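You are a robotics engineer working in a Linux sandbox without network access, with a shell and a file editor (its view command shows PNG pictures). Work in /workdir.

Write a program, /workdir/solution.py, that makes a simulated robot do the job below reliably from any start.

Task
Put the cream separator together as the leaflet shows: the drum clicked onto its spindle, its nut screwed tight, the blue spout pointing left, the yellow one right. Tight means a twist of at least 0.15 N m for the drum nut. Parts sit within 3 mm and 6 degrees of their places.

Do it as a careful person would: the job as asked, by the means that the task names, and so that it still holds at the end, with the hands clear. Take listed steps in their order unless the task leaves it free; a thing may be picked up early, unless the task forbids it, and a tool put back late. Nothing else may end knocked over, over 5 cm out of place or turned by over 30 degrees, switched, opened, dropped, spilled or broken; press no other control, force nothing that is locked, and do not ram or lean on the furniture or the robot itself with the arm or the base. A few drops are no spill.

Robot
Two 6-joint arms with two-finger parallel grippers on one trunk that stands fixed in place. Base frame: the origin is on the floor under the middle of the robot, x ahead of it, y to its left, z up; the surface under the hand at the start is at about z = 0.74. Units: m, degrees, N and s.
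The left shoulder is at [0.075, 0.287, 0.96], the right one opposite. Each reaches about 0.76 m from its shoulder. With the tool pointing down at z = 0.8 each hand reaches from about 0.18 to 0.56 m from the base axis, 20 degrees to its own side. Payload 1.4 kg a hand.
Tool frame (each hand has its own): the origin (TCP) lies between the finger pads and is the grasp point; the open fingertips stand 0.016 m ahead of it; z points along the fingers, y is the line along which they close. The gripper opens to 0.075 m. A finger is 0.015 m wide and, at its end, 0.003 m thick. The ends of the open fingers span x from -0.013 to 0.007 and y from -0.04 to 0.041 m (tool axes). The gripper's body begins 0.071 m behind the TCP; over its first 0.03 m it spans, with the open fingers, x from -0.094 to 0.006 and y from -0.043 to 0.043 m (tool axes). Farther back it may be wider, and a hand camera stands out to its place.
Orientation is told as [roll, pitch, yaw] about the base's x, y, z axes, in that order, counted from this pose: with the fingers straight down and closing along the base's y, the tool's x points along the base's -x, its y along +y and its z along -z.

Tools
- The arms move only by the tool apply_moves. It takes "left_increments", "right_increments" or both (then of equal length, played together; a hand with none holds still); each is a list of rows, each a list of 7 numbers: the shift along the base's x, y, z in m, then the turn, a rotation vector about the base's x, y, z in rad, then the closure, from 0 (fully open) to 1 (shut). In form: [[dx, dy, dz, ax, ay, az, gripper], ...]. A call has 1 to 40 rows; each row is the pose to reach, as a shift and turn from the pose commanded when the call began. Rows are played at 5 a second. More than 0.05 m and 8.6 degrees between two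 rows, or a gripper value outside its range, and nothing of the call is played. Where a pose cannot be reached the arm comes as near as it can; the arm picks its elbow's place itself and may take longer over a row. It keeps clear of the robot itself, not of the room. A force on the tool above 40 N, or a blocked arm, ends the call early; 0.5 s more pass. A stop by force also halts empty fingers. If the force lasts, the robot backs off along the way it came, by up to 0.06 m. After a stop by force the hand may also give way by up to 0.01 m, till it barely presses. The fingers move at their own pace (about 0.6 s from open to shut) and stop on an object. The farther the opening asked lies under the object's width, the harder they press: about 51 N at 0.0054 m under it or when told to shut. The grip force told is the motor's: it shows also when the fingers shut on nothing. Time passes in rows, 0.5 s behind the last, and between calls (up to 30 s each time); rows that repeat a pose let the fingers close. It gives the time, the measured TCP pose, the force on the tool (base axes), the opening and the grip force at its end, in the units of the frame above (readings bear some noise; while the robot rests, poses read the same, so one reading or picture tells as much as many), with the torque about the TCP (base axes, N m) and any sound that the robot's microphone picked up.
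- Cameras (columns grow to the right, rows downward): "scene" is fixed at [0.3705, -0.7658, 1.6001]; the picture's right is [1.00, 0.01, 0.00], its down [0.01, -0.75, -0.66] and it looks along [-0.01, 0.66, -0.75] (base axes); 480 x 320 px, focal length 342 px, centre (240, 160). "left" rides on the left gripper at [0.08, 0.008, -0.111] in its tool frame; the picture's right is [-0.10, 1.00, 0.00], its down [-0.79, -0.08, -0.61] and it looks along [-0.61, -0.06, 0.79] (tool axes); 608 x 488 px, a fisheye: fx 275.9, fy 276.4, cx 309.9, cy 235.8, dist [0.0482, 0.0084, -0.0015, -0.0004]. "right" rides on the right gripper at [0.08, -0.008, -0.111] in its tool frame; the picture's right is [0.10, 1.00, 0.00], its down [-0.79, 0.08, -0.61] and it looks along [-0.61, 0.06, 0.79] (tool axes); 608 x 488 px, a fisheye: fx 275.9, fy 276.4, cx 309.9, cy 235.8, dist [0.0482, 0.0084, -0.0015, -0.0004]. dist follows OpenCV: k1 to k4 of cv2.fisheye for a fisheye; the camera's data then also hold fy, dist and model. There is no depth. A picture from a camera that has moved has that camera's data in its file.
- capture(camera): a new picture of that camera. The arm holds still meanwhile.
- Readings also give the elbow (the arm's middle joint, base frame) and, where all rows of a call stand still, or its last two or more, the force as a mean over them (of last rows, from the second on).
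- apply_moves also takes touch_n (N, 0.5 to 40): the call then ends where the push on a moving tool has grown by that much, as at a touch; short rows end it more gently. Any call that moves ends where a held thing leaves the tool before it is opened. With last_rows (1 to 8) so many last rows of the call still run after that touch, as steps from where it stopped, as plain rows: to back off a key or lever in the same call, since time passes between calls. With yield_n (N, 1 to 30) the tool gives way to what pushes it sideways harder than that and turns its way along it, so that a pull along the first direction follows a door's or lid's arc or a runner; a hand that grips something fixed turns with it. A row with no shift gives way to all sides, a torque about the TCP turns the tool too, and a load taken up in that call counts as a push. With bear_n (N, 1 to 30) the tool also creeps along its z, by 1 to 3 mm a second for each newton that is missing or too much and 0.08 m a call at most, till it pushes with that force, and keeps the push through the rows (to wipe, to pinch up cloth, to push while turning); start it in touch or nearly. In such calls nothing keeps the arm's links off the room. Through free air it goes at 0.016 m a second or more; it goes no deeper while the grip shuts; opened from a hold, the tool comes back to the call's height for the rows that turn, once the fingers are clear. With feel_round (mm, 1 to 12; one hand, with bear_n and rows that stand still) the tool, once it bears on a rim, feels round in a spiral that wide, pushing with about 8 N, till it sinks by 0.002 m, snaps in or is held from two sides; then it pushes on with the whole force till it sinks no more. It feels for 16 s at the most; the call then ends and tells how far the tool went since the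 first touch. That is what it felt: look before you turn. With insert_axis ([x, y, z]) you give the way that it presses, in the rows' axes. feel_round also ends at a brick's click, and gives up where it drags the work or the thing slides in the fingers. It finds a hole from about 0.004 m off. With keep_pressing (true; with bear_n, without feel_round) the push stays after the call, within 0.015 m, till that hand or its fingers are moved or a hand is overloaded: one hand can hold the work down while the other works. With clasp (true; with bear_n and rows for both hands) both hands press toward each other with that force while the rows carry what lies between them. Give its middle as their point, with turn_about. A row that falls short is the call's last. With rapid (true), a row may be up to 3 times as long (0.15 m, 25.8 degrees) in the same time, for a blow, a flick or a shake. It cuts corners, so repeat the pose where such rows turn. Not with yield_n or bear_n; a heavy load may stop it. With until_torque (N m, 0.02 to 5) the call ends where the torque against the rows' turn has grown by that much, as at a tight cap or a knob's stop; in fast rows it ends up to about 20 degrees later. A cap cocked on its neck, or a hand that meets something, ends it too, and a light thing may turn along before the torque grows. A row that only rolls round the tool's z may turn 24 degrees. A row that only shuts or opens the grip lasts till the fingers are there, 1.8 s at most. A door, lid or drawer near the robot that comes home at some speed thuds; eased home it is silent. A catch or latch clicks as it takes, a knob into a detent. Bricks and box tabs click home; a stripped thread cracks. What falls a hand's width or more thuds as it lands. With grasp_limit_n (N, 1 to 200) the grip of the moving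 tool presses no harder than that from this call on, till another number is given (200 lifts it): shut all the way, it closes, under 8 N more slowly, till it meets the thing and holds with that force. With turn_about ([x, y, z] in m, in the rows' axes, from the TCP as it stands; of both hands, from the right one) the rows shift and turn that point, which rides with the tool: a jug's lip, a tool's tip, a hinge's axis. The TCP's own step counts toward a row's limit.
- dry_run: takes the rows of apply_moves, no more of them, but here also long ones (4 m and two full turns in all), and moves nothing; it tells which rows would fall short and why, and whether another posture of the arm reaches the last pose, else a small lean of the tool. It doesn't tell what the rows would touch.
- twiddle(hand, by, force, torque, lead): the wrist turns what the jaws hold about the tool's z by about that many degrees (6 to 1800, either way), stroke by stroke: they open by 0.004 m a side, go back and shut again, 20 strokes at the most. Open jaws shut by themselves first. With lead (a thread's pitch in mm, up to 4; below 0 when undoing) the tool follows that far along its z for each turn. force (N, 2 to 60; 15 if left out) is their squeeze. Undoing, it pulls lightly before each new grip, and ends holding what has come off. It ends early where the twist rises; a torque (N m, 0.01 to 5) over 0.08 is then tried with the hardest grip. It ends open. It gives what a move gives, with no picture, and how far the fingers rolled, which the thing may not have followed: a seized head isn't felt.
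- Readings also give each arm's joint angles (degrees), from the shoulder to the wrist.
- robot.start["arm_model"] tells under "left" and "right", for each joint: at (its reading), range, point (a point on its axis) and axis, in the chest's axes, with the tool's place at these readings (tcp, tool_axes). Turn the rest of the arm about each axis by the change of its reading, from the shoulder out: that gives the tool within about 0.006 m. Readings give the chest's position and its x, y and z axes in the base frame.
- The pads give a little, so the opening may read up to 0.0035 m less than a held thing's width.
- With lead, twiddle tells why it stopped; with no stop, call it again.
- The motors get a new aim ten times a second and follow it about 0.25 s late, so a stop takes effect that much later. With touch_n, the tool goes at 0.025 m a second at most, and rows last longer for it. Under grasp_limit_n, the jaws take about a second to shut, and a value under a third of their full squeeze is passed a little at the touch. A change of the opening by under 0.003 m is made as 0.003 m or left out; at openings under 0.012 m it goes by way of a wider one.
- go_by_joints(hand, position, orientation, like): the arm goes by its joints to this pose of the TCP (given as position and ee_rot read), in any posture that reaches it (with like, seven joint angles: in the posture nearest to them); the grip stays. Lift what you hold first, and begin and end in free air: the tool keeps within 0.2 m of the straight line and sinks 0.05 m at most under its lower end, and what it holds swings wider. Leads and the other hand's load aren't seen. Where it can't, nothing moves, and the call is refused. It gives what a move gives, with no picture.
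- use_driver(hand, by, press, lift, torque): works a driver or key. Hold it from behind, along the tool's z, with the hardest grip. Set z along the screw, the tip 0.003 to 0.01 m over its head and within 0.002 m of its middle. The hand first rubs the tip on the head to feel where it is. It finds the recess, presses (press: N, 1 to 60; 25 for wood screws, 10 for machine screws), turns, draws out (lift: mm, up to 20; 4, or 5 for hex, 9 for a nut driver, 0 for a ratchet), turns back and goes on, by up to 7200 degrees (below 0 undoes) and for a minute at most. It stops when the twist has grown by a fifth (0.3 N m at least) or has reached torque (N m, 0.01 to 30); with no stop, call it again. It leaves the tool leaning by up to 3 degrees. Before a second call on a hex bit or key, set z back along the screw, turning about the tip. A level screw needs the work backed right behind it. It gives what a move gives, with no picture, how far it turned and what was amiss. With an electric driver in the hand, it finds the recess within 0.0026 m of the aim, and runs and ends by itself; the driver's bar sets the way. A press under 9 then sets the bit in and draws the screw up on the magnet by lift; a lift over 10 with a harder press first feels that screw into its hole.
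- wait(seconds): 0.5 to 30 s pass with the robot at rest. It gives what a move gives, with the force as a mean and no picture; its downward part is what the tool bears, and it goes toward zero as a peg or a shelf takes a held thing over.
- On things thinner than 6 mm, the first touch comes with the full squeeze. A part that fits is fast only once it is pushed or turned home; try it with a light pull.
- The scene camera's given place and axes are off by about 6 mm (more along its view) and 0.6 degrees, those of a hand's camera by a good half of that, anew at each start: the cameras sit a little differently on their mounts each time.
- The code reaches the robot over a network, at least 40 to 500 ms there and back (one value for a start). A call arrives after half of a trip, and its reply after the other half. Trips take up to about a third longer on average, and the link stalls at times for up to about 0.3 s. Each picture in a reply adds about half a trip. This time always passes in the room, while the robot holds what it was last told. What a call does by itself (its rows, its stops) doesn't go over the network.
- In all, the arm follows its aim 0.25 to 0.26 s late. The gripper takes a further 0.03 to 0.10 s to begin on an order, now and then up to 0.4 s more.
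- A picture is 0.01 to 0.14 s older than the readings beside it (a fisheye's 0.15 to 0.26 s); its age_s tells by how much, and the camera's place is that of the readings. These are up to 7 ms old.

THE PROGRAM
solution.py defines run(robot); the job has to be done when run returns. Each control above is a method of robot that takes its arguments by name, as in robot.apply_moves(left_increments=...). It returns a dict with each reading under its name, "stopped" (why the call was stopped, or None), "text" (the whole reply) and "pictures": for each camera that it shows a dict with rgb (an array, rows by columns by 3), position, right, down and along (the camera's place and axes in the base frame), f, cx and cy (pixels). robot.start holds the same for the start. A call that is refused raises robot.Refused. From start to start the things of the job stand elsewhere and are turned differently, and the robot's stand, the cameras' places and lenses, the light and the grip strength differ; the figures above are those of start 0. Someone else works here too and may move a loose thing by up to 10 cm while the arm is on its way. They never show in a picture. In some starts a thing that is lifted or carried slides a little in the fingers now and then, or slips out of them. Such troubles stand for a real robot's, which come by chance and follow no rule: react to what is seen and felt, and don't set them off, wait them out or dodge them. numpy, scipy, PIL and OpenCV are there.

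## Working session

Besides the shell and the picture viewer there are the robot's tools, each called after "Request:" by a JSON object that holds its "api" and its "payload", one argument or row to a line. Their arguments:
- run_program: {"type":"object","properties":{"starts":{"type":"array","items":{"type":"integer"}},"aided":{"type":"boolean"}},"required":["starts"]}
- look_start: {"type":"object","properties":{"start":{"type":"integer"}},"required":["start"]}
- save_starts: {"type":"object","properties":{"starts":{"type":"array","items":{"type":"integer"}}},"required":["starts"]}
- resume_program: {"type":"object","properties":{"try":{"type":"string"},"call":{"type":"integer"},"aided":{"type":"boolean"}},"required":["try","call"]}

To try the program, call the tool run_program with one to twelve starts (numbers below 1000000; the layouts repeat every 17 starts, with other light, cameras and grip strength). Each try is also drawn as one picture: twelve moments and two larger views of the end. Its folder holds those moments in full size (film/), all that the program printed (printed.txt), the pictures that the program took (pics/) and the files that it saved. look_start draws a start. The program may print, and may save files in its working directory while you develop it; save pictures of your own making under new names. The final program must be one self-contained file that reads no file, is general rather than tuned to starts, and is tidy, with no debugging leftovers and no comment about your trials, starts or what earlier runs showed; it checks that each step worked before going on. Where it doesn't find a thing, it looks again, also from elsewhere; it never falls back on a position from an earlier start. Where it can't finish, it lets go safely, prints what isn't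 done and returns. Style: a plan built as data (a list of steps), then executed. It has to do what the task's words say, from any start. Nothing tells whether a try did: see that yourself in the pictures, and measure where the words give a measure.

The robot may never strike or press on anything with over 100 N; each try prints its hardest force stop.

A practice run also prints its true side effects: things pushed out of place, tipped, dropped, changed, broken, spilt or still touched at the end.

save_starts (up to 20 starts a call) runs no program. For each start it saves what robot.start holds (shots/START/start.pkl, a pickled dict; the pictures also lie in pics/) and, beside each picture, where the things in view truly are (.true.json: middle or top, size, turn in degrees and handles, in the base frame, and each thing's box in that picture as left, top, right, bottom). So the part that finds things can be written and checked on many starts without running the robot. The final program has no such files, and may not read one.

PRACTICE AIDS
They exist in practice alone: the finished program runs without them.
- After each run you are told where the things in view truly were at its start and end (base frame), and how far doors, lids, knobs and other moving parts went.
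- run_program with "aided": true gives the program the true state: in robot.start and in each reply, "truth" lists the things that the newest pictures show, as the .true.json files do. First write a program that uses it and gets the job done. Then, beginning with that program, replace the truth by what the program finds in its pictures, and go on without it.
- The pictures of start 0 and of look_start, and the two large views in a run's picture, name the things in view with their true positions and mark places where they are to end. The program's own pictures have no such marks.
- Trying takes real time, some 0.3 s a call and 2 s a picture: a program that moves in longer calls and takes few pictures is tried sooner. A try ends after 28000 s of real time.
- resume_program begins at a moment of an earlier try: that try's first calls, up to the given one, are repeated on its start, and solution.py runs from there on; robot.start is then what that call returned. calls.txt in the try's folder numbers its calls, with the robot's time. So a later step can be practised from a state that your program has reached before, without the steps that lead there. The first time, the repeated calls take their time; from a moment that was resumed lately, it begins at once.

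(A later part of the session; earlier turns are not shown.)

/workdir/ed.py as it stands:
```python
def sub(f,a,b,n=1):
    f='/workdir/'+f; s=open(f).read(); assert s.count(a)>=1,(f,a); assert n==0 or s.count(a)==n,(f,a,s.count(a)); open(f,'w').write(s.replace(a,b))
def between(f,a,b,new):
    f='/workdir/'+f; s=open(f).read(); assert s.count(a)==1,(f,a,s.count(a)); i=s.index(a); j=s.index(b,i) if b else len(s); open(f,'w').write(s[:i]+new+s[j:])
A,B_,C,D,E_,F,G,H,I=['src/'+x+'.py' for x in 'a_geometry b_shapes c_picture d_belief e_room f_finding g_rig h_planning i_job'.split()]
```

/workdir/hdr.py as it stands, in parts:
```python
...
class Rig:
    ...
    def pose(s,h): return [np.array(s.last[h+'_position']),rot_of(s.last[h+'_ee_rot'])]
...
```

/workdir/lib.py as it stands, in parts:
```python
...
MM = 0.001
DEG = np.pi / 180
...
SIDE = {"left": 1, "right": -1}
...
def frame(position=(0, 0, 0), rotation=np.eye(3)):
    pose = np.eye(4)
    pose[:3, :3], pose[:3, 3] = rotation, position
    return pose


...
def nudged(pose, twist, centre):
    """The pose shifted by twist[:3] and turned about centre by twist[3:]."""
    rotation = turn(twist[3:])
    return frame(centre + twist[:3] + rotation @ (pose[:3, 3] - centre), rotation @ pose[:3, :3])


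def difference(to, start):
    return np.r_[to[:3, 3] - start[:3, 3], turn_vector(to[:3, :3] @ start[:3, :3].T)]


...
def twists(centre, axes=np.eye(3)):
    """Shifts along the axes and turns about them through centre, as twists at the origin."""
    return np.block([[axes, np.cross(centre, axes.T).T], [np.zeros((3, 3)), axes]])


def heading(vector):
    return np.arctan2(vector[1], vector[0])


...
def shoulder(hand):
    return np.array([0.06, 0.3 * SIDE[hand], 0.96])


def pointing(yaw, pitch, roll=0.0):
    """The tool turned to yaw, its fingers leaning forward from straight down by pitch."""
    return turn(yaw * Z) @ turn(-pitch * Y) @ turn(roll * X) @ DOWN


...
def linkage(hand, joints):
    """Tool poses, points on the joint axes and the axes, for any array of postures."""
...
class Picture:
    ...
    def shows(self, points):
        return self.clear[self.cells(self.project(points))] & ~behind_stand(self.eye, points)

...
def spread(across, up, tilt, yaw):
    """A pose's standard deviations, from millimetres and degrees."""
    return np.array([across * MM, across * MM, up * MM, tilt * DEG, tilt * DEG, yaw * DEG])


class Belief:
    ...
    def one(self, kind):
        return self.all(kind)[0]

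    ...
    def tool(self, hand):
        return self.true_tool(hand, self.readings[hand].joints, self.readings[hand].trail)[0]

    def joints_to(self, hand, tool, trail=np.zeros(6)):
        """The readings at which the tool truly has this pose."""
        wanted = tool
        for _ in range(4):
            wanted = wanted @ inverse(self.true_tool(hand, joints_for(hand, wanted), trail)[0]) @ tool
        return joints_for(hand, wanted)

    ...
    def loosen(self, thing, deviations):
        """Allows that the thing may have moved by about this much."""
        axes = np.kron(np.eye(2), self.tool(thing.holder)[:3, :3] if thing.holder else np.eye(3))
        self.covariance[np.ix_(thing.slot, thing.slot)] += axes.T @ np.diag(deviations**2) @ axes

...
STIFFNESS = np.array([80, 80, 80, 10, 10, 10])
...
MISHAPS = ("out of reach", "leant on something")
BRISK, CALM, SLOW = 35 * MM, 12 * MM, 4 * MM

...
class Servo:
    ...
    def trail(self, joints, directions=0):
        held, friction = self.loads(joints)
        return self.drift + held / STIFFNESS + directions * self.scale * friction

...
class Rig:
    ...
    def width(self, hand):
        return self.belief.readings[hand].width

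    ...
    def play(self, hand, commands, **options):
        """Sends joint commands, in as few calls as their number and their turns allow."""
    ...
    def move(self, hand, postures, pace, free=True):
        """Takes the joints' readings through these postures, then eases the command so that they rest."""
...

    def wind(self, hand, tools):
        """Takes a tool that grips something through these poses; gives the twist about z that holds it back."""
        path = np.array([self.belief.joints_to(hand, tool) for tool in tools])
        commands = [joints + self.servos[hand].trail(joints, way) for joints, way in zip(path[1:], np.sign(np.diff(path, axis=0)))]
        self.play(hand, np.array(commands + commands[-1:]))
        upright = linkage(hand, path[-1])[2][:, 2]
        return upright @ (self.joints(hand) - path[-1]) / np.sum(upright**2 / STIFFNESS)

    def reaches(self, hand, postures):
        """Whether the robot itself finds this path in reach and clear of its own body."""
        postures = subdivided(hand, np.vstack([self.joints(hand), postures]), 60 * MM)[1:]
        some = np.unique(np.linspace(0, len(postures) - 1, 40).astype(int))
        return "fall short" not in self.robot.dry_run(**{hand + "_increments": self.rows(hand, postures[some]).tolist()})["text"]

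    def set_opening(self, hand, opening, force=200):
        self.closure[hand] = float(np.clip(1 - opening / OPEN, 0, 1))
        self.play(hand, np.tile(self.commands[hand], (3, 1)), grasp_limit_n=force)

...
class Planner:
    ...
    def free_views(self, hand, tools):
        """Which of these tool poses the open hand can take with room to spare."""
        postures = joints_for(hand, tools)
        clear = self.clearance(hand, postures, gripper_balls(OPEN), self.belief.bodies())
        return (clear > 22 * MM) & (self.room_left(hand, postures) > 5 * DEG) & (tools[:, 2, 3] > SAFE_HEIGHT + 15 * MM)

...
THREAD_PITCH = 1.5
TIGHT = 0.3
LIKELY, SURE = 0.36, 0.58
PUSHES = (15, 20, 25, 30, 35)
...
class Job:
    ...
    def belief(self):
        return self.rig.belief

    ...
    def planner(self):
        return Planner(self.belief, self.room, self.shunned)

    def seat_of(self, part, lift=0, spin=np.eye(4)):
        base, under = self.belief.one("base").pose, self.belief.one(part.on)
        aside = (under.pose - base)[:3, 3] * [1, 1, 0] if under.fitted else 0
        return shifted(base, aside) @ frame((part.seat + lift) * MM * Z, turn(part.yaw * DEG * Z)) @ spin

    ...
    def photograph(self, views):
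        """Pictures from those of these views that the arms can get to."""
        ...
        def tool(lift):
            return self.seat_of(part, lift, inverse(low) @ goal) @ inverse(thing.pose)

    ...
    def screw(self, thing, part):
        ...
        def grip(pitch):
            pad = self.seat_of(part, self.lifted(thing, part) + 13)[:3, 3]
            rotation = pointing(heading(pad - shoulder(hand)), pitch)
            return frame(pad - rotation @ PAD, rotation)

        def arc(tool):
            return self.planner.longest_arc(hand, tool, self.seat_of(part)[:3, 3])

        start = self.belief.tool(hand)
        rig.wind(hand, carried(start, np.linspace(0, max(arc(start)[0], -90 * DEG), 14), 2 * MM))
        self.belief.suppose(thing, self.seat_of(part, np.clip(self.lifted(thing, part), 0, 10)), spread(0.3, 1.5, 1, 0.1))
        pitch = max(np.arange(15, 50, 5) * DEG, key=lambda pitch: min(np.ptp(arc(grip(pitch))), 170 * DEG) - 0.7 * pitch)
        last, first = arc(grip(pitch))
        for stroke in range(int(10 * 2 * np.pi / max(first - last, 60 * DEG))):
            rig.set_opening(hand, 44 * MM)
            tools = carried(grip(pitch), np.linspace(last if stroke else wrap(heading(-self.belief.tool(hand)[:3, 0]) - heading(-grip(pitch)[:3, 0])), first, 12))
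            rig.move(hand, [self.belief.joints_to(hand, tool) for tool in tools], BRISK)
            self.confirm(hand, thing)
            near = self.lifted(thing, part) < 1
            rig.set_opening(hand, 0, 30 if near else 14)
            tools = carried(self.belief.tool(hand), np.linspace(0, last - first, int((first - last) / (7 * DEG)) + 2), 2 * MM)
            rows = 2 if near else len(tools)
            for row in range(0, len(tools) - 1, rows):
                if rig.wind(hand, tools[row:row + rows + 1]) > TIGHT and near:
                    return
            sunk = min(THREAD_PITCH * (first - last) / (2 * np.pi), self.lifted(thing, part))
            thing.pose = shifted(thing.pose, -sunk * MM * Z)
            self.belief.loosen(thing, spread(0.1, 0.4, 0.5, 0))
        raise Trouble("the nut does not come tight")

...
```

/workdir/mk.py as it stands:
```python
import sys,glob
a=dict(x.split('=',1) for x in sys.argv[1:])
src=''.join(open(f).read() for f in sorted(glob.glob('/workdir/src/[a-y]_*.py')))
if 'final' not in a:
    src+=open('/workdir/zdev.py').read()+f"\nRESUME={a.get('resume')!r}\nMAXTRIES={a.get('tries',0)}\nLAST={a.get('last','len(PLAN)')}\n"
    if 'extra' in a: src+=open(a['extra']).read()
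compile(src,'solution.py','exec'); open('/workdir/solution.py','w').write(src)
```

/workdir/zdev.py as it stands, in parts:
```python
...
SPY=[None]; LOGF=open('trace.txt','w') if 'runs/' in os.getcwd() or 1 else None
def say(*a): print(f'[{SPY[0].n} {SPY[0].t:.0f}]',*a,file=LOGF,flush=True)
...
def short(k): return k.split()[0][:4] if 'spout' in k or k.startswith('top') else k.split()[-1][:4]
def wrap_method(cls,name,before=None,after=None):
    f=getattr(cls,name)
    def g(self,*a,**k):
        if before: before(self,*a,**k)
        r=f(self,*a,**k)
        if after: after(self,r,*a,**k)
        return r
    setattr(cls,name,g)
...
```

```bash
cd /workdir && cat src/d_belief.py src/f_finding.py
```

```text
# ---------------------------------------------------------------- what is known


@dataclass
class Reading:
    """An arm's joints as read, how far they trail their command, and the gripper's opening."""

    joints: np.ndarray
    trail: np.ndarray
    width: float


class Thing:
    """A part of the separator. Its pose is in the base frame, or in the tool frame of its holder."""

    def __init__(self, kind, slot):
        self.kind, self.slot = kind, slot
        self.shapes = SHAPES[kind]
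        self.body, self.hue = self.shapes[0], HUE_OF.get(kind, "grey")
        self.middle = self.body.height / 2 * Z
        self.pose = self.holder = None
        self.fitted = self.missed = self.faint = False

    def bodies(self, pose):
        return [(shape, pose @ shape.place) for shape in self.shapes]


# An arm's errors: joint offsets, sag under weight, backlash, the place of its foot, the camera's
# mount, and a slack that changes as the arm moves.
OFFSET, SAG, LASH, FOOT, SEAT, SLACK = (slice(6 * i, 6 * i + 6) for i in range(6))
ARM_GUESS = np.r_[np.zeros(6), np.array([0, 0.04, 0, 0.28, 0.28, 0]) * DEG,
                  [-0.35, -0.04, -0.03, -0.05, -0.22, -0.2], np.zeros(18)]
ARM_SPREAD = np.r_[[1.8 * DEG] * 6, np.array([0, 0.04, 0.06, 0.2, 0.2, 0.1]) * DEG, [0.15, 0.05, 0.05, 0.08, 0.12, 0.12],
                   [2.5 * MM] * 3, [0.5 * DEG] * 3, [3 * MM] * 3, [0.3 * DEG] * 3, [0.45 * MM] * 3, [0.1 * DEG] * 3]
TRUNK_SPREAD = np.array([7 * MM, 0, 0, 0, 0, 1.5 * DEG])
LEAST_QUALITY = 0.42


def spread(across, up, tilt, yaw):
    """A pose's standard deviations, from millimetres and degrees."""
    return np.array([across * MM, across * MM, up * MM, tilt * DEG, tilt * DEG, yaw * DEG])


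class Belief:
    """One Kalman filter over the errors of both arms and the poses of all things."""

    def __init__(self, kinds):
        self.arm_slot = {hand: 36 * i + np.arange(36) for i, hand in enumerate(SIDE)}
        self.things = [Thing(kind, 72 + 6 * i + np.arange(6)) for i, kind in enumerate(kinds)]
        self.errors = {hand: ARM_GUESS.copy() for hand in SIDE}
        self.covariance = np.diag(np.r_[ARM_SPREAD, ARM_SPREAD, np.zeros(6 * len(kinds))] ** 2)
        feet = np.concatenate([slot[FOOT] for slot in self.arm_slot.values()])
        trunk = np.vstack([np.linalg.inv(twists(shoulder(hand))) * TRUNK_SPREAD for hand in SIDE])
        self.covariance[np.ix_(feet, feet)] += trunk @ trunk.T
        self.readings, self.scenery = {}, []
        self.woods = {hand: [] for hand in SIDE}

    def all(self, kind):
        return [thing for thing in self.things if thing.kind == kind]

    def one(self, kind):
        return self.all(kind)[0]

    def known(self):
        return [thing for thing in self.things if thing.pose is not None]

    def held(self, hand):
        return next((thing for thing in self.things if thing.holder == hand), None)

    def follow(self, readings):
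        """Takes new readings; the farther an arm has moved, the less is known of its slack."""
        for hand, reading in readings.items():
            moved = norm(reading.joints - self.readings.get(hand, reading).joints)
            keep = np.exp(-moved / (20 * DEG) - 0.25 * min(1, moved / DEG) - 0.02)
            slot = self.arm_slot[hand][SLACK]
            self.errors[hand][SLACK] *= keep
            self.covariance[slot] *= keep
            self.covariance[:, slot] *= keep
            self.covariance[slot, slot] += (1 - keep**2) * ARM_SPREAD[SLACK] ** 2
        self.readings = readings

    def true_tool(self, hand, joints, trail=np.zeros(6)):
        """Where the tool truly is at these readings, and how that depends on the arm's errors."""
        errors = self.errors[hand]
        tool, points, axes = linkage(hand, joints)
        torques = weight_torques(tool, points, axes)
        hinges = np.vstack([np.cross(points, axes).T, axes.T])
        slopes = np.hstack([hinges, hinges * torques, hinges * trail, twists(shoulder(hand)),
                            np.zeros((6, 6)), twists(tool[:3, 3])])
        tool = tool_at(hand, joints + errors[OFFSET] + errors[SAG] * torques + errors[LASH] * trail)
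        tool = nudged(tool, errors[FOOT], shoulder(hand))
        return nudged(tool, errors[SLACK], tool[:3, 3]), slopes

    def tool(self, hand):
        return self.true_tool(hand, self.readings[hand].joints, self.readings[hand].trail)[0]

    def joints_to(self, hand, tool, trail=np.zeros(6)):
        """The readings at which the tool truly has this pose."""
        wanted = tool
        for _ in range(4):
            wanted = wanted @ inverse(self.true_tool(hand, joints_for(hand, wanted), trail)[0]) @ tool
        return joints_for(hand, wanted)

    def read_as(self, hand, postures):
        """About how the joints read when the arm truly has these postures."""
        errors, usual = self.errors[hand], np.array([10, 25, 75, 65, 90, 0]) * DEG
        tools = inverse(nudged(np.eye(4), errors[FOOT], shoulder(hand))) @ tool_at(hand, postures)
        return joints_for(hand, tools) - errors[OFFSET] - errors[SAG] * weight_torques(*linkage(hand, usual))

    def mount(self, hand):
        return nudged(MOUNT[hand], self.errors[hand][SEAT], MOUNT[hand][:3, 3])

    def where(self, thing):
        return self.tool(thing.holder) @ thing.pose if thing.holder else thing.pose

    def suppose(self, thing, pose, deviations, holder=None):
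        """Forgets what was known of a thing and starts from this pose, given in the base frame."""
        parent = self.tool(holder) if holder else np.eye(4)
        thing.pose, thing.holder = inverse(parent) @ pose, holder
        axes = np.kron(np.eye(2), parent[:3, :3])
        self.covariance[thing.slot] = self.covariance[:, thing.slot] = 0
        self.covariance[np.ix_(thing.slot, thing.slot)] = axes.T @ np.diag(deviations**2) @ axes

    def loosen(self, thing, deviations):
        """Allows that the thing may have moved by about this much."""
        axes = np.kron(np.eye(2), self.tool(thing.holder)[:3, :3] if thing.holder else np.eye(3))
        self.covariance[np.ix_(thing.slot, thing.slot)] += axes.T @ np.diag(deviations**2) @ axes

    def slide(self, thing, size):
        """Allows that a held thing may have slid between the pads, by about so many millimetres."""
        self.covariance[thing.slot, thing.slot] += (size * np.array([MM, 0.1 * MM, MM, 0.3 * DEG, 2 * DEG, 0.3 * DEG])) ** 2

    def tool_slopes(self, hand):
        slopes = np.zeros((6, len(self.covariance)))
        slopes[:, self.arm_slot[hand]] = self.true_tool(hand, self.readings[hand].joints, self.readings[hand].trail)[1]
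        return slopes

    def camera_slopes(self, hand):
        slopes, tool = self.tool_slopes(hand), self.tool(hand)
        slopes[:, self.arm_slot[hand][SEAT]] = twists((tool @ self.mount(hand))[:3, 3], tool[:3, :3])
        return slopes

    def thing_slopes(self, thing):
        slopes = self.tool_slopes(thing.holder) if thing.holder else np.zeros((6, len(self.covariance)))
        axes = self.tool(thing.holder)[:3, :3] if thing.holder else np.eye(3)
        slopes[:, thing.slot] = twists(carry(self.where(thing), thing.middle), axes)
        return slopes

    def absorb(self, slopes, sighting):
        shared = self.covariance @ slopes.T
        gain = shared @ np.linalg.inv(np.eye(6) + sighting.information @ slopes @ shared)
        change = gain @ sighting.pull
        self.covariance -= gain @ sighting.information @ shared.T
        self.covariance = (self.covariance + self.covariance.T) / 2
        for hand in SIDE:
            self.errors[hand] += change[self.arm_slot[hand]]
        for thing in self.known():
            thing.pose = nudged(thing.pose, change[thing.slot], carry(thing.pose, thing.middle))

    def measure(self, picture, outline, centre, slopes, least):
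        """Fits an outline and gives the quality; learns from it if that is at least the least."""
        slopes = np.linalg.solve(twists(centre), slopes - self.camera_slopes(picture.hand))
        sighting = fit_outline(picture, outline, centre, slopes @ self.covariance @ slopes.T)
        if sighting is None:
            return None
        if sighting.surprise > 4.5:
            return 0.0
        if sighting.quality >= least:
            self.absorb(slopes, sighting)
            picture.pose = self.tool(picture.hand) @ self.mount(picture.hand)
        return sighting.quality

    def attend(self, picture):
        self.follow(picture.readings)
        picture.aim(self.tool(picture.hand) @ self.mount(picture.hand), self.mount(picture.hand))
        if len(self.woods[picture.hand]) < 9 and (wood := picture.wood()) is not None:
            self.woods[picture.hand].append(wood)

    def hue_score(self, picture, pixels, hue):
        return picture.hue_score(pixels, hue, np.median(self.woods[picture.hand], 0))

    def see_fingers(self, picture):
        tool = self.tool(picture.hand)
        points, tangents = finger_edges(picture.readings[picture.hand].width)

        def outline(twist):
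            pose = nudged(tool, twist, tool[:3, 3])
            return carry(pose, points), tangents @ pose[:3, :3].T

        self.measure(picture, outline, tool[:3, 3], self.tool_slopes(picture.hand), 0.6)
        picture.aim(picture.pose, self.mount(picture.hand))

    def see_stand(self, picture):
        """The two front edges of the robot's stand are a landmark for a camera ahead of it."""
        line = STAND_EDGE + np.linspace(-0.25, 0.25, 80)[:, None] * Y
        points = np.vstack([line, line - STAND_THICKNESS * Z])
        points = points[picture.shows(points)]

        def outline(twist):
            return carry(nudged(np.eye(4), twist, STAND_EDGE), points), np.tile(turn(twist[3:]) @ Y, (len(points), 1))

        if picture.eye[0] > STAND_EDGE[0] + 0.1 and len(points) > len(line):
            self.measure(picture, outline, STAND_EDGE, np.zeros((6, len(self.covariance))), 0.55)

    def bodies(self, but=None):
        return [body for thing in self.known() if thing is not but for body in thing.bodies(self.where(thing))]

    def screens(self, thing):
        """All that may hide a thing."""
        return self.bodies(but=thing) + self.scenery

    def visible_edges(self, picture, thing, pose):
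        """A thing's edges at this pose, without those that anything hides."""
        step = 3.5 * norm(carry(pose, thing.middle) - picture.eye) / picture.focal[0]
        own, rest, all_points, all_tangents = thing.bodies(pose), self.screens(thing), [], []
        for i, (shape, place) in enumerate(own):
            points, tangents = shape.edges(carry(inverse(place), picture.eye), step)
            points, tangents = carry(place, points), tangents @ place[:3, :3].T
            seen = in_sight(picture, points, own[:i] + own[i + 1:] + rest)
            all_points.append(points[seen])
            all_tangents.append(tangents[seen])
        return np.vstack(all_points), np.vstack(all_tangents)

    def see(self, picture, thing, least=LEAST_QUALITY):
        """The quality of a thing's fit in a picture, from 0 to 1; None if it is out of view."""
        pose = self.where(thing)
        centre = carry(pose, thing.middle)
        if angle_between(centre - picture.eye, picture.pose[:3, 2]) > 70 * DEG:
            return None
        last = {}

        def outline(twist):
            if not last or norm((twist - last["twist"]) * [1, 1, 1, 0.05, 0.05, 0.05]) > 1.2 * MM:
                last.update(twist=twist, edges=self.visible_edges(picture, thing, nudged(pose, twist, centre)))
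            change = nudged(pose, twist, centre) @ inverse(nudged(pose, last["twist"], centre))
            return carry(change, last["edges"][0]), last["edges"][1] @ change[:3, :3].T

        return self.measure(picture, outline, centre, self.thing_slopes(thing), least)


# ---------------------------------------------------------------- finding things


@dataclass
class Guess:
    """Where a thing may be."""

    merit: float
    pose: np.ndarray
    deviations: np.ndarray


def best_of(guesses):
    return max(guesses, key=lambda guess: guess.merit, default=None)


def likeness(belief, pictures, thing, middles, axes, blur, by_hue):
    """How much each place and axis looks like the thing, over all pictures that show it."""
    total, weights = np.zeros(len(middles)), np.full(len(middles), 0.6)
    for picture in pictures:
        some = np.flatnonzero(in_sight(picture, middles, belief.bodies(but=thing)))
        if not len(some):
            continue
        toward, axis = picture.eye - middles[some], axes[some]
        view = np.rint(np.arccos(np.clip(np.sum(unit(toward) * axis, axis=1), -1, 1)) / (10 * DEG)).astype(int)
        across = unit(np.cross(axis, toward))
        basis = (np.stack([np.cross(across, axis), across, axis], 1) @ picture.pose[:3, :3]).astype(np.float32)
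        origin = ((-toward - thing.middle[2] * axis) @ picture.pose[:3, :3]).astype(np.float32)[:, None]
        points, tangents, inner = (part[view] @ basis for part in thing.body.templates())
        pixels = picture.lens(points + origin)
        along = picture.lens(points + origin + np.float32(MM) * tangents) - pixels
        clear = picture.clear[picture.cells(pixels)]
        edges = np.sum(picture.edge_score(pixels, along[..., ::-1] * [1, -1], blur) * clear, axis=1)
        hue = belief.hue_score(picture, picture.lens(inner + origin), thing.hue).mean(1) if by_hue else 1
        weight = clear.mean(1) ** 2 * np.minimum(1, (0.35 / norm(toward)) ** 2)
        total[some] += weight * edges / np.maximum(clear.sum(1), 1) * (0.25 + 0.75 * hue)
        weights[some] += weight
    return total / weights


def vacant(belief, thing, middles):
    """Which places no other known thing takes up."""
    free = np.ones(len(middles), bool)
    for other in belief.known():
        if other is not thing and not other.holder:
            room = 0.8 * (min(thing.body.radius, thing.middle[2] + 10 * MM) + min(other.body.radius, other.body.reach))
            free &= norm((middles - carry(other.pose, other.middle))[:, :2]) > room
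    return free


def leaders(middles, merit, apart, count):
    """The best places that lie some way apart."""
    chosen = []
    for i in np.argsort(-merit)[:3000]:
        if len(chosen) < count and (not chosen or norm(middles[chosen] - middles[i]).min() > apart):
            chosen.append(i)
    return chosen


def candidates(belief, pictures, thing, rests, allowed, by_hue, count):
    """Poses at which the thing may be, best first, with their likeness. Rests are (tilt, origin's z)."""
    middles, axes = [], []
    for tilt, height in rests:
        places, votes = level(height + np.cos(tilt) * thing.middle[2]), allowed.astype(float)
        if by_hue:
            votes[allowed] = hue_votes(belief, pictures, places[allowed.ravel()], thing.hue, belief.bodies(but=thing))
        likely = smooth(votes, np.clip(thing.body.radius / 0.016, 0.5, 2)) > 0.1
        places = places[likely.ravel() & allowed.ravel() & vacant(belief, thing, places)]
        for yaw in np.arange(0, 360, 24 if np.sin(tilt) > 0.1 else 360) * DEG:
            middles.append(places)
            axes.append(np.tile(turn(yaw * Z) @ turn(tilt * Y) @ Z, (len(places), 1)))
    middles, axes = np.vstack(middles), np.vstack(axes)
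    if not len(middles):
        return []
    merit = np.concatenate([likeness(belief, pictures, thing, middles[i:i + 5000], axes[i:i + 5000], 4, by_hue)
                            for i in range(0, len(middles), 5000)])
    best = leaders(middles + 0.03 * axes, merit, 0.02, 2 * count + 6)
    middles, axes = middles[best], axes[best]
    for blur, shift, lean in [(2, 4, 8), (2, 3, 8), (2, 2, 6), (1, 1.5, 4), (1, 1, 3), (1, 0.6, 2)]:
        jitter = RANDOM.normal(size=(2, len(middles), 50, 3)) * (np.arange(50) > 0)[:, None]
        lean *= DEG * np.where(np.abs(axes[:, 2]) > 0.7, 0.008 / thing.body.reach, 1)[:, None, None]
        middles = (middles[:, None] + jitter[0] * shift * MM * [1, 1, 0.4]).reshape(-1, 3)
        axes = unit(axes[:, None] + jitter[1] * lean * [1, 1, 0.3]).reshape(-1, 3)
        merit = likeness(belief, pictures, thing, middles, axes, blur, by_hue)
        best = merit.reshape(-1, 50).argmax(1) + np.arange(0, len(merit), 50)
        middles, axes, merit = middles[best], axes[best], merit[best]
    return [(frame(middles[i] - thing.middle[2] * axes[i], turn_onto(Z, axes[i])), merit[i])
            for i in leaders(middles, merit * vacant(belief, thing, middles), 0.02, count)]


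def find_yaw(belief, pictures, thing):
    """The thing's pose turned to where its nozzle shows or, for the base, its lugs and their screws."""
    def votes(marks, hue):
        points = carry(thing.pose, (about(2, yaws) @ marks.T).transpose(0, 2, 1)).reshape(-1, 3)
        bodies = belief.bodies(but=thing) + [(thing.body, thing.pose)]
        return hue_votes(belief, pictures, points, hue, bodies).reshape(len(yaws), -1).mean(1)

    yaws = np.arange(-180, 180) * DEG
    if thing.kind == "base":
        lugs = np.array([[x, side * r, 5] for side in (1, -1) for r in (78, 92) for x in (-9, 9)]) * MM
        screws = np.array([[0, side * 84, 7] for side in (1, -1)]) * MM
        merit = (votes(lugs, "green") + votes(screws, "grey")) * (np.abs(yaws) < 60 * DEG)
    else:
        shares = np.linspace(0.25, 0.95, 4)[:, None]
        merit = sum(votes(carry(tube.place, shares * tube.height * Z), thing.hue) for tube in (NOZZLE, NOZZLE_TIP))
    merit = sum(np.roll(merit, k) * (5 - abs(k)) for k in range(-4, 5))
    return thing.pose @ frame(rotation=turn(yaws[merit.argmax()] * Z))


def sweep(belief, pictures, things, least=LEAST_QUALITY):
    """Fits the things in every picture; gives the qualities by picture and thing."""
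    qualities, readings = [], belief.readings
    for picture in pictures:
        belief.attend(picture)
        qualities.append([belief.see(picture, thing, least) for thing in things])
    belief.follow(readings)
    return np.array(qualities, float)


def find_base(belief, pictures):
    """The belief that fits the green base best, of several tries with the pictures in different orders."""
    for picture in pictures:
        belief.attend(picture)
        belief.see_fingers(picture)
    places = level(TABLE + 0.06)
    votes = hue_votes(belief, pictures, places, "green", []) * (np.abs(places[:, 1]) < 0.4)
    place = places[smooth(votes.reshape(GRID.shape[:2]), 4).argmax()]
    base = belief.one("base")
    base.shapes = [base.body]
    belief.suppose(base, frame([*place[:2], TABLE]), spread(20, 0.1, 0.05, 0.01))
    outside = carry(base.pose, base.body.skin(15 * MM))
    hidden = np.array([1 - picture.shows(outside).mean() + norm(picture.eye - place) for picture in pictures])
    tries = []
    for _ in range(4):
        attempt = deepcopy(belief, {id(shape): shape for shapes in SHAPES.values() for shape in shapes})
        order = [pictures[i] for i in np.argsort(hidden + RANDOM.normal(0, 0.08, len(hidden)))]
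        fit = np.nansum(sweep(attempt, order, [attempt.one("base")], 0.5) ** 2)
        strain = sum(np.sum(((errors - ARM_GUESS) / (ARM_SPREAD + 1e-9)) ** 2) for errors in attempt.errors.values())
        tries.append((fit - 0.02 * strain, attempt))
    merit, belief = max(tries, key=lambda pair: pair[0])
    if merit < 0.12 * len(pictures):
        raise Trouble("the green base was not found")
    base = belief.one("base")
    for picture in pictures:
        belief.attend(picture)
        belief.see_stand(picture)
    for picture in pictures:
        belief.attend(picture)
    base.pose, base.shapes, base.fitted = find_yaw(belief, pictures, base), SHAPES["base"], True
    belief.loosen(base, spread(0, 0, 0, 2))
    return belief


def weigh(belief, pictures, thing, pose, deviations):
    """The guess, with a nozzle turned to where it shows, and its merit: if it fits the pictures, the near ones above all."""
    belief.suppose(thing, pose, deviations)
    if thing.kind in SPOUTS:
        belief.suppose(thing, pose := find_yaw(belief, pictures, thing), deviations)
    qualities = sweep(belief, pictures, [thing], np.inf)[:, 0]
    shares = np.array([share_in_sight(belief, picture, thing) for picture in pictures]) * np.isfinite(qualities)
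    weights = shares * np.minimum(1, (0.35 / norm([picture.eye for picture in pictures] - pose[:3, 3])) ** 2)
    thing.pose, total = None, np.nansum(weights * qualities)
    if np.sum((qualities > LEAST_QUALITY) & (shares > 0.25)) >= 2 and total > LEAST_QUALITY * weights.sum():
        yield Guess(total / (weights.sum() + 0.3), pose, deviations)


def guesses_on_table(belief, pictures, thing, rests, allowed, by_hue):
    """Where the thing may be on the allowed cells, the likeliest first. What is nearly upright is set square."""
    for pose, _ in candidates(belief, pictures, thing, rests, allowed, by_hue, 3):
        floors = [height for tilt, height in rests if tilt == 0 and abs(height - pose[2, 3]) < 4 * MM]
        if floors and pose[2, 2] > 0.98 and thing.kind != "drum nut":
            yield from weigh(belief, pictures, thing, frame([*carry(pose, thing.middle)[:2], floors[0]]), spread(3, 0.3, 0.2, 3))
        else:
            yield from weigh(belief, pictures, thing, pose, spread(3, 2, 4, 4))


def guesses_over(belief, pictures, thing, seat, rise):
    """Where the thing may be at its seat, or hanging on the stack up to rise above it."""
    for lift in np.arange(0, rise, 3 * MM):
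        yield from weigh(belief, pictures, thing, shifted(seat, lift * Z), spread(2, 1, 5, 3) if lift else spread(0.7, 0.7, 1, 3))
```

```bash
cd /workdir && sed -n 283,303p src/i_job.py; cat src/e_room.py; grep -h "END" runs/048_*/trace.txt runs/050_*/trace.txt | cut -c1-250
```

```text
            self.parked.add(hand)

    def travel(self, hand, tool, beyond=None):
        """Goes to a tool pose with the other arm out of the way."""
        self.park(OTHER[hand])
        self.parked.discard(hand)
        self.go(hand, tool, beyond)

    def go(self, hand, tool, beyond=None):
        """Takes a clear path to a tool pose, if the robot finds it in reach, and the pose beyond it too."""
        self.hand, further = hand, [] if beyond is None else [self.belief.joints_to(hand, beyond)]
        self.get_clear(hand)
        for path, _ in zip(self.planner.paths(hand, tool), range(4)):
            postures = [self.belief.joints_to(hand, pose) for pose in tool_at(hand, path)]
            if self.rig.reaches(hand, postures + further):
                self.rig.move(hand, postures, BRISK)
                if self.belief.held(hand):
                    self.belief.slide(self.belief.held(hand), 1)
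                return
        raise Trouble(f"the {hand} arm finds no clear way")



# ---------------------------------------------------------------- the room

BOARD = TABLE + 12 * MM
PEG_SEAT = TABLE + 22 * MM
CELL = 8 * MM
GRID = np.stack(np.meshgrid(np.arange(0.12, 0.9, CELL), np.arange(-0.68, 0.8, CELL), indexing="ij"), -1)
PEG, COLLAR, HOLDER, COLUMN, TRUNK = rod(7, 31), rod(16, 12), rod(12, 30), rod(65, 270), rod(50, 600)
ON_PEGS = ("cone disc", "top disc")


def level(height):
    """The grid's points at one height."""
    return np.dstack([GRID, np.full(GRID.shape[:2], height)]).reshape(-1, 3)


def grid_cells(points):
    cells = np.clip((points[..., :2] - GRID[0, 0]) / CELL + 0.5, 0, np.array(GRID.shape[:2]) - 1).astype(int)
    return cells[..., 0], cells[..., 1]


def distance_map(taken):
    return CELL * (cv2.distanceTransform((~taken).astype(np.uint8), cv2.DIST_L2, 5) - 0.5)


def block_gap(beside, above):
    return np.where((beside > 0) & (above > 0), np.hypot(beside, above), np.maximum(beside, above))


def stand_gap(points):
    over = points[..., 2] - STAND_EDGE[2]
    return block_gap(points[..., 0] - STAND_EDGE[0], np.maximum(over, -STAND_THICKNESS - over))


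def in_sight(picture, points, bodies):
    """Which points neither the gripper nor these bodies hide."""
    seen = picture.shows(points)
    seen[seen] = ~hidden_by(bodies, picture.eye, points[seen])
    return seen


def share_in_sight(belief, picture, thing):
    points = carry(belief.where(thing), thing.body.skin(thing.body.reach / 3))
    return in_sight(picture, points, belief.screens(thing)).mean()


def in_plain_view(belief, picture, thing):
    """Whether so much of a thing should show, from so near, that it can't be overlooked."""
    return norm(belief.where(thing)[:3, 3] - picture.eye) < 0.45 and share_in_sight(belief, picture, thing) > 0.6


def hue_votes(belief, pictures, points, hue, bodies):
    """For each point, how well the pictures in which these bodies don't hide it agree on this hue."""
    total, count = np.zeros(len(points)), np.full(len(points), 0.5)
    for picture in pictures:
        seen = in_sight(picture, points, bodies)
        total += seen * belief.hue_score(picture, picture.project(points), hue)
        count += seen
    return total / count


class Room:
    """All that is in the arms' way besides the parts: table, peg board, leaflet and the robot's stand."""

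    def __init__(self):
        self.to_edge = self.to_tall = np.ones(GRID.shape[:2])
        self.board = None
        self.fixtures = [(COLUMN, frame([*shoulder(hand)[:2], TABLE])) for hand in SIDE] + [(TRUNK, frame([-0.04, 0, TABLE]))]

    def map_table(self, belief, pictures):
        """The table is the hull of its wood; wide pale patches at its back are things that stand there."""
        def patches(hue, size):
            cells = hue_votes(belief, pictures, level(TABLE), hue, belief.bodies()).reshape(GRID.shape[:2]) > 0.45
            brush = cv2.getStructuringElement(cv2.MORPH_ELLIPSE, (size, size))
            wide = cv2.morphologyEx(cells.astype(np.uint8), cv2.MORPH_OPEN, brush)
            return cells & (cv2.dilate(wide, np.ones((5, 5))) > 0)

        outlines, _ = cv2.findContours(patches("brown", 3).astype(np.uint8), cv2.RETR_EXTERNAL, cv2.CHAIN_APPROX_SIMPLE)
        table = cv2.fillConvexPoly(np.zeros(GRID.shape[:2], np.uint8), cv2.convexHull(max(outlines, key=cv2.contourArea)), 1)
        self.to_edge = distance_map(table == 0)
        self.to_tall = distance_map(patches("pale", 11) & (GRID[..., 0] > 0.52))

    def map_board(self, belief):
        """The board lies under the things that stand on its pegs and in its holder."""
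        standing = [thing for thing in belief.known() if thing.kind in ON_PEGS + ("tank stopper",)
                    and thing.pose[2, 2] > 0.95 and thing.pose[2, 3] > BOARD - 4 * MM]
        if len(standing) < 4:
            raise Trouble("the peg board was not found")
        middle, size, yaw = cv2.minAreaRect(np.array([thing.pose[:2, 3] for thing in standing], np.float32))
        pose, half = self.board = frame([*middle, TABLE], turn(yaw * DEG * Z)), np.array(size) / 2 + 44 * MM
        pegs = [(shape, frame([*thing.pose[:2, 3], BOARD])) for thing in standing
                for shape in ((PEG, COLLAR) if thing.kind in ON_PEGS else (HOLDER,))]
        self.fixtures += pegs
        belief.scenery = pegs + [(Slab(half, BOARD - TABLE - MM), pose)]

    def beside_board(self, points):
        pose, half = self.board
        return (np.abs((points - pose[:3, 3]) @ pose[:3, :2]) - half).max(-1)

    def buries(self, thing, pose):
        """Whether a thing at this pose would be sunk into the board."""
        skin = carry(pose, thing.body.skin(8 * MM))
        return block_gap(self.beside_board(skin), skin[:, 2] - BOARD).min() < -8 * MM

    def props(self, thing, pose):
        """Whether a thing at this pose leans away from the board, with one side on its edge."""
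        middle, axis = carry(pose, thing.middle), pose[:3, 2]
        here, ahead = self.beside_board(np.array([middle, middle + 10 * MM * unit(axis * [1, 1, 0])]))
        return 0.6 < axis[2] < 0.999 and abs(here) < thing.body.radius + 10 * MM and ahead > here + 3 * MM

    def gap(self, points, bodies):
        """How far each point is from the room and these bodies. What is tall leans back as a leaflet does."""
        height = points[:, 2] - TABLE
        gap = np.minimum(height, stand_gap(points))
        gap = np.minimum(gap, block_gap(self.to_tall[grid_cells(points - 0.22 * height[:, None] * X)], height - 0.36))
        if self.board:
            gap = np.minimum(gap, block_gap(self.beside_board(points), points[:, 2] - BOARD))
        across = np.ascontiguousarray(points[:, 1])
        for shape, pose in self.fixtures + bodies:
            middle = carry(pose, shape.height / 2 * Z)
            near = np.flatnonzero(np.abs(across - middle[1]) < shape.reach + AROUND)
            near = near[norm(points[near] - middle) < shape.reach + AROUND]
            gap[near] = np.minimum(gap[near], shape.gap(carry(inverse(pose), points[near])))
        return gap
[575 1284] END [('hood', -16.0, 0, 0.845), ('skim', 91.0, 0, 0.827), ('crea', -91.0, 0, 0.871), ('cham', -26.0, 0, 0.915), ('floa', -117.0, 0, 0.924), ('tank', -100.0, 0, 0.74), ('stop', -91.0, 0, 0.752), ('bott', -151.0, 0, 0.829), ('nut', -124.0, 0
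[657 1343] END [('skim', 90.0, 0, 0.827), ('crea', -90.0, 0, 0.871), ('cham', -134.0, 0, 0.915), ('tank', -81.0, 0, 0.945), ('stop', -52.0, 1, 0.953)]
[610 1273] END [('skim', 90.0, 0, 0.827), ('crea', -88.0, 0, 0.871), ('cham', -163.0, 0, 0.915), ('tank', 27.0, 0, 0.945), ('stop', -39.0, 1, 0.953)]
[586 1286] END [('skim', 90.0, 0, 0.827), ('crea', -89.0, 0, 0.871), ('cham', 125.0, 0, 0.915), ('tank', 118.0, 0, 0.945), ('stop', -33.0, 1, 0.953)]
[585 1172] END [('skim', 90.0, 0, 0.827), ('crea', -90.0, 0, 0.871), ('cham', -108.0, 0, 0.915), ('tank', -124.0, 0, 0.945), ('stop', -49.0, 1, 0.953)]
[573 1285] END [('skim', 90.0, 0, 0.827), ('crea', -90.0, 0, 0.871), ('cham', -64.0, 0, 0.915), ('tank', 75.0, 0, 0.945), ('stop', -39.0, 1, 0.953)]
[613 1370] END [('skim', 90.0, 0, 0.827), ('crea', -91.0, 0, 0.871), ('cham', -71.0, 0, 0.915), ('tank', 102.0, 0, 0.945), ('stop', -15.0, 1, 0.953)]
[670 1398] END [('skim', 90.0, 0, 0.827), ('crea', -89.0, 0, 0.871), ('cham', 68.0, 0, 0.915), ('tank', 145.0, 0, 0.945), ('stop', -36.0, 0, 0.953)]
[625 1298] END [('skim', 90.0, 0, 0.827), ('crea', -90.0, 0, 0.871), ('cham', -24.0, 0, 0.915), ('tank', -121.0, 0, 0.945), ('stop', -60.0, 0, 0.953)]
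[576 1248] END [('skim', 90.0, 0, 0.827), ('crea', -90.0, 0, 0.871), ('cham', 107.0, 0, 0.915), ('tank', 69.0, 0, 0.945), ('stop', -20.0, 0, 0.953)]
[596 1237] END [('skim', 90.0, 0, 0.827), ('crea', -89.0, 0, 0.871), ('cham', 27.0, 0, 0.915), ('tank', 24.0, 0, 0.945), ('stop', -37.0, 1, 0.953)]
[608 1312] END [('skim', 90.0, 0, 0.827), ('crea', -90.0, 0, 0.871), ('cham', -153.0, 0, 0.915), ('tank', -106.0, 0, 0.945), ('stop', -11.0, 0, 0.953)]
[667 1410] END [('skim', 90.0, 0, 0.827), ('crea', -90.0, 0, 0.871), ('cham', -87.0, 0, 0.915), ('tank', -120.0, 0, 0.945), ('stop', -44.0, 1, 0.953)]
[672 1448] END [('hood', -24.0, 0, 0.845), ('skim', 95.0, 2, 0.825), ('crea', -85.0, 24, 0.847), ('cham', -85.0, 24, 0.887), ('tank', -24.0, 29, 0.892), ('stop', -97.0, 87, 0.73), ('bott', -128.0, 0, 0.829)]
[604 1312] END [('skim', 90.0, 0, 0.827), ('crea', -90.0, 0, 0.871), ('cham', 14.0, 0, 0.915), ('tank', 1.0, 0, 0.945), ('stop', -24.0, 1, 0.953)]
[452 1028] END [('hood', 43.0, 0, 0.845), ('skim', 97.0, 0, 0.74), ('crea', 86.0, 0, 0.74), ('cham', -83.0, 0, 0.74), ('floa', 75.0, 0, 0.74), ('tank', 49.0, 0, 0.74), ('stop', -92.0, 0, 0.752), ('bott', 43.0, 0, 0.829), ('nut', 88.0, 29, 0.74)]
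[607 1278] END [('skim', 90.0, 0, 0.827), ('crea', -89.0, 0, 0.871), ('cham', -95.0, 0, 0.915), ('tank', -74.0, 0, 0.945), ('stop', -27.0, 1, 0.953)]
```

```bash
cd /workdir && cp -r src src_bak5 && python3 - <<'E'
from ed import *
between(G,'    def wind(self, hand, tools):','    def reaches(','''    def wind(self, hand, tools):
        """Takes a tool that grips something through these poses; gives the twist about z that holds it back.

        That is the less of what the robot reckons and what the joints' give shows. Wound-up joints are eased again.
        """
        servo, path = self.servos[hand], np.array([self.belief.joints_to(hand, tool) for tool in tools])
        commands = [joints + servo.trail(joints, way) for joints, way in zip(path[1:], np.sign(np.diff(path, axis=0)))]
        self.play(hand, np.array(commands + commands[-1:]))
        upright, joints = linkage(hand, path[-1])[2][:, 2], self.joints(hand)
        twist = min(upright @ (joints - path[-1]) / np.sum(upright**2 / STIFFNESS), self.reply[hand + "_ft_torque"][2])
        if twist > TIGHT:
            self.play(hand, [joints + servo.trail(joints)])
        return twist

''')
sub(G,'BRISK, CALM, SLOW =','TIGHT = 0.27  # a twist that, less the joints\' friction, is well over what the nut needs\nBRISK, CALM, SLOW =')
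sub(I,'TIGHT = 0.3\n','')
sub(I,'''        last, first = arc(grip(pitch))
''','''        (last, first), twists = arc(grip(pitch)), [0]
''')
sub(I,'''                if rig.wind(hand, tools[row:row + rows + 1]) > TIGHT and near:
                    return
''','''                twists.append(rig.wind(hand, tools[row:row + rows + 1]))
                if near and min(twists[-2:]) > TIGHT:
                    return
''')
E
cat > x_t.py <<'E'
def nut_truth(rig,r,hand,tools):
    if abs(difference(tools[-1],tools[0])[5])<20*DEG or r>0.25:
        T=SPY[0].capture(camera=hand)['truth']
        say('   NUT',[(t['centre'],t['yaw']) for t in T if t['name']=='drum nut'],'tool',heading(-rig.belief.tool(hand)[:3,0])/DEG,rig.width(hand),rig.reply[hand+'_grip_force'])
wrap_method(Rig,'wind',after=nut_truth)
_rel=Job.release
def rel2(job,thing,part):
    rig,hand=job.rig,thing.holder
    for force in (30,200,14):
        for k in range(2):
            t=job.belief.tool(hand); c=job.seat_of(part)[:3,3]
            rig.set_opening(hand,44*MM)
            if k==0: rig.move(hand,[job.belief.joints_to(hand,nudged(t,np.r_[0,0,0,0,0,a*DEG],c)) for a in (10,20,28)],BRISK)
            rig.set_opening(hand,0,force)
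            t=job.belief.tool(hand)
            rig.wind(hand,[nudged(t,np.r_[0,0,0,0,0,a*DEG],c) for a in (0,-7,-14)])
    _rel(job,thing,part)
Job.release=rel2
E
python3 mk.py resume=054_start45/state09.pkl last=10 extra=x_t.py
```

```text
(no output)
```

Request:
{"api": "resume_program", "payload": {
  "try": "054_start45",
  "call": 287,
  "aided": true
}}

```text
start 45: the program crashed; ended at 860 s after 103 calls; force stops 0; side effects: sep nut is still touched; picture: runs/055_start45/film.png
truly, at the start (base frame, m): cone disc middle [0.308, -0.242, 0.771], turned -90.0 degrees; cone disc middle [0.308, -0.33, 0.771], turned -90.0 degrees; cone disc middle [0.309, -0.418, 0.771], turned -90.0 degrees; cone disc middle [0.396, -0.241, 0.771], turned -90.0 degrees; cone disc middle [0.396, -0.329, 0.771], turned -90.0 degrees; cone disc middle [0.397, -0.417, 0.771], turned -90.0 degrees; top disc middle [0.484, -0.24, 0.777], turned -90.0 degrees; drum hood middle [0.495, -0.026, 0.769], turned 108.0 degrees; skim spout middle [0.23, 0.251, 0.765], turned 97.0 degrees; cream spout middle [0.381, 0.193, 0.765], turned 98.0 degrees; float chamber middle [0.301, 0.481, 0.758], turned 27.0 degrees; milk float middle [0.234, 0.029, 0.748], turned -92.0 degrees; milk tank middle [0.622, 0.231, 0.79], turned 123.0 degrees; tank stopper middle [0.485, -0.416, 0.813], turned -90.0 degrees; drum bottom middle [0.263, -0.075, 0.762], turned 70.0 degrees; drum nut middle [0.449, -0.132, 0.746], turned -136.0 degrees
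truly, at the end (base frame, m): cone disc middle [0.354, -0.02, 0.856], turned -59.0 degrees; cone disc middle [0.355, -0.02, 0.867], turned -30.0 degrees; cone disc middle [0.354, -0.02, 0.86], turned -30.0 degrees; cone disc middle [0.355, -0.02, 0.863], turned -59.0 degrees; cone disc middle [0.355, -0.02, 0.87], turned -50.0 degrees; cone disc middle [0.355, -0.02, 0.874], turned 29.0 degrees; top disc middle [0.355, -0.02, 0.883], turned -50.0 degrees; drum hood middle [0.355, -0.02, 0.874], turned 108.0 degrees; skim spout middle [0.23, 0.251, 0.765], turned 97.0 degrees; cream spout middle [0.381, 0.193, 0.765], turned 98.0 degrees; float chamber middle [0.301, 0.481, 0.758], turned 27.0 degrees; milk float middle [0.234, 0.029, 0.748], turned -92.0 degrees; milk tank middle [0.622, 0.231, 0.79], turned 123.0 degrees; tank stopper middle [0.485, -0.416, 0.813], turned -90.0 degrees; drum bottom middle [0.355, -0.02, 0.873], turned 77.0 degrees; drum nut middle [0.355, -0.02, 0.91], turned -129.0 degrees
Traceback (most recent call last):
  File "solution.py", line 2583, in run
    checkpoint(job,i); getattr(job,PLAN[i][0])(PLAN[i][1])
                       ~~~~~~~~~~~~~~~~~~~~~~~^^^^^^^^^^^^
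  File "solution.py", line 2416, in fit
    self.persist(self.assemble, thing, part)
    ~~~~~~~~~~~~^^^^^^^^^^^^^^^^^^^^^^^^^^^^
  File "solution.py", line 2491, in g
    r=f(self,*a,**k)
  File "solution.py", line 2405, in persist
    work(thing, part)
    ~~~~^^^^^^^^^^^^^
  File "solution.py", line 2346, in assemble
    self.release(thing, part)
    ~~~~~~~~~~~~^^^^^^^^^^^^^
  File "solution.py", line 2602, in rel2
    t=job.belief.tool(hand); c=job.seat_of(part)[:3,3]
  File "solution.py", line 713, in tool
    return self.true_tool(hand, self.readings[hand].joints, self.readings[hand].trail)[0]
                                ~~~~~~~~~~~~~^^^^^^
KeyError: None
```

```bash
cd /workdir && grep -E "wind|NUT|PRINT|NOTE|grip" runs/055_start45/trace.txt | tail -45 | cut -c1-220
```

```text
[295 582]   grip 0->28.8 49.8N
[313 634]   wind -90 twist 0.07 T 0.07 
[317 646]   grip 0->29.1 10.0N
[318 652]   wind -180 twist 0.07 T 0.07 
[322 664]   grip 0->28.8 13.1N
[323 670]   wind -180 twist 0.06 T 0.06 
[327 683]   grip 0->28.8 13.3N
[328 689]   wind -180 twist 0.07 T 0.07 
[332 701]   grip 0->28.8 13.3N
[333 707]   wind -180 twist 0.07 T 0.07 
[337 719]   grip 0->28.5 13.4N
[338 726]   wind -180 twist 0.04 T 0.04 
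[342 738]   grip 0->28.5 13.3N
[343 744]   wind -180 twist 0.08 T 0.08 
[347 756]   grip 0->28.5 13.1N
[348 763]   wind -180 twist 0.08 T 0.08 
[352 775]   grip 0->28.8 13.0N
[353 781]   wind -180 twist 0.05 T 0.05 
[357 793]   grip 0->28.5 12.8N
[358 799]   wind -180 twist 0.07 T 0.07 
[362 811]   grip 0->28.5 13.4N
[363 818]   wind -180 twist 0.07 T 0.07 
[367 830]   grip 0->28.5 13.0N
[368 836]   wind -180 twist 0.03 T 0.03 
[372 848]   grip 0->28.5 29.4N
[373 849]   wind -14 twist 0.09 T 0.09 
[374 849]    NUT [([0.355, -0.02, 0.91], -43.0)] tool 120.98834860193294 0.0285 29.8
[375 850]   wind -14 twist 0.05 T 0.05 
[376 850]    NUT [([0.355, -0.02, 0.91], -57.0)] tool 107.02973546295057 0.0285 29.3
[377 852]   wind -14 twist 0.07 T 0.07 
[378 852]    NUT [([0.355, -0.02, 0.91], -71.0)] tool 93.28559521362723 0.0285 29.2
[379 853]   wind -14 twist 0.06 T 0.06 
[380 853]    NUT [([0.355, -0.02, 0.91], -85.0)] tool 79.51086136001692 0.0285 29.1
[381 854]   wind -14 twist 0.05 T 0.05 
[382 854]    NUT [([0.355, -0.02, 0.91], -98.0)] tool 65.84013431392111 0.0282 30.1
[383 856]   wind -14 twist 0.07 T 0.07 
[384 856]    NUT [([0.355, -0.02, 0.91], -112.0)] tool 51.909563401273914 0.0282 29.1
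[386 858]   wind -14 twist 0.34 T 0.04 
[387 858]    NUT [([0.355, -0.02, 0.91], -125.0)] tool 39.207044408991564 0.0282 29.8
[389 860]   wind -14 twist 0.39 T 0.02 
[390 860]    NUT [([0.355, -0.02, 0.91], -129.0)] tool 25.519558699216976 0.0288 31.8
```

```bash
cd /workdir && cat > x_c.py <<'E'
KS=('skim spout','cream spout','float chamber','milk tank','tank stopper')
def show(job,tag):
    b=job.belief.one('base').pose
    say('OFFS',tag,' '.join(f"{short(k)}{(job.belief.one(k).pose-b)[:2,3]*1000}" for k in KS),'sd',np.sqrt(np.diag(job.belief.covariance)[job.belief.one('milk tank').slot[:2]])*1000)
def before(job):
    show(job,'start')
    for k in KS: job.belief.loosen(job.belief.one(k),spread(1.5,0,0,0))
    return 22
def extra(job):
    show(job,'aims')
    for k in KS: job.belief.loosen(job.belief.one(k),spread(1.5,0,0,0))
    base=job.belief.one('base').pose[:3,3]
    for hand in SIDE:
        for aside in (-50,0,50):
            for pitch,dist in ((55,0.2),(45,0.2),(55,0.16),(45,0.16),(35,0.16),(45,0.12)):
                R=pointing(heading(base-shoulder(hand))+aside*DEG,pitch*DEG)
                tool=frame(base+0.15*Z-R@[0.01,0,dist],R)
                if job.planner.free_views(hand,tool[None])[0]:
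                    if job.photograph([(hand,tool)]): show(job,f'{hand} {aside} {pitch} {dist}')
                    break
E
python3 mk.py resume=054_start47/state22.pkl extra=x_c.py
```

```text
(no output)
```

Request:
{"api": "resume_program", "payload": {
  "try": "054_start47",
  "call": 555,
  "aided": true
}}

```text
start 47: the program ran to its end; ended at 1243 s after 47 calls; force stops 0; side effects: none; picture: runs/056_start47/film.png
truly, at the start (base frame, m): cone disc middle [0.331, -0.146, 0.771], turned -76.0 degrees; cone disc middle [0.352, -0.231, 0.771], turned -76.0 degrees; cone disc middle [0.373, -0.317, 0.771], turned -76.0 degrees; cone disc middle [0.416, -0.125, 0.771], turned -76.0 degrees; cone disc middle [0.437, -0.21, 0.771], turned -76.0 degrees; cone disc middle [0.459, -0.295, 0.771], turned -76.0 degrees; top disc middle [0.501, -0.103, 0.777], turned -76.0 degrees; drum hood middle [0.313, 0.237, 0.769], turned -139.0 degrees; skim spout middle [0.297, 0.425, 0.765], turned 73.0 degrees; cream spout middle [0.49, 0.374, 0.765], turned 96.0 degrees; float chamber middle [0.689, 0.376, 0.758], turned 30.0 degrees; milk float middle [0.276, 0.134, 0.748], turned -118.0 degrees; milk tank middle [0.687, 0.166, 0.79], turned -103.0 degrees; tank stopper middle [0.544, -0.274, 0.813], turned -76.0 degrees; drum bottom middle [0.26, 0.027, 0.784], turned -115.0 degrees; drum nut middle [0.42, 0.04, 0.751], turned -43.0 degrees
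truly, at the end (base frame, m): skim spout middle [0.405, 0.169, 0.852], turned 90.0 degrees; cream spout middle [0.405, 0.09, 0.896], turned -90.0 degrees; float chamber middle [0.404, 0.128, 0.933], turned 12.0 degrees; milk tank middle [0.403, 0.127, 0.995], turned -104.0 degrees; tank stopper middle [0.403, 0.127, 1.015], turned -25.0 degrees
```

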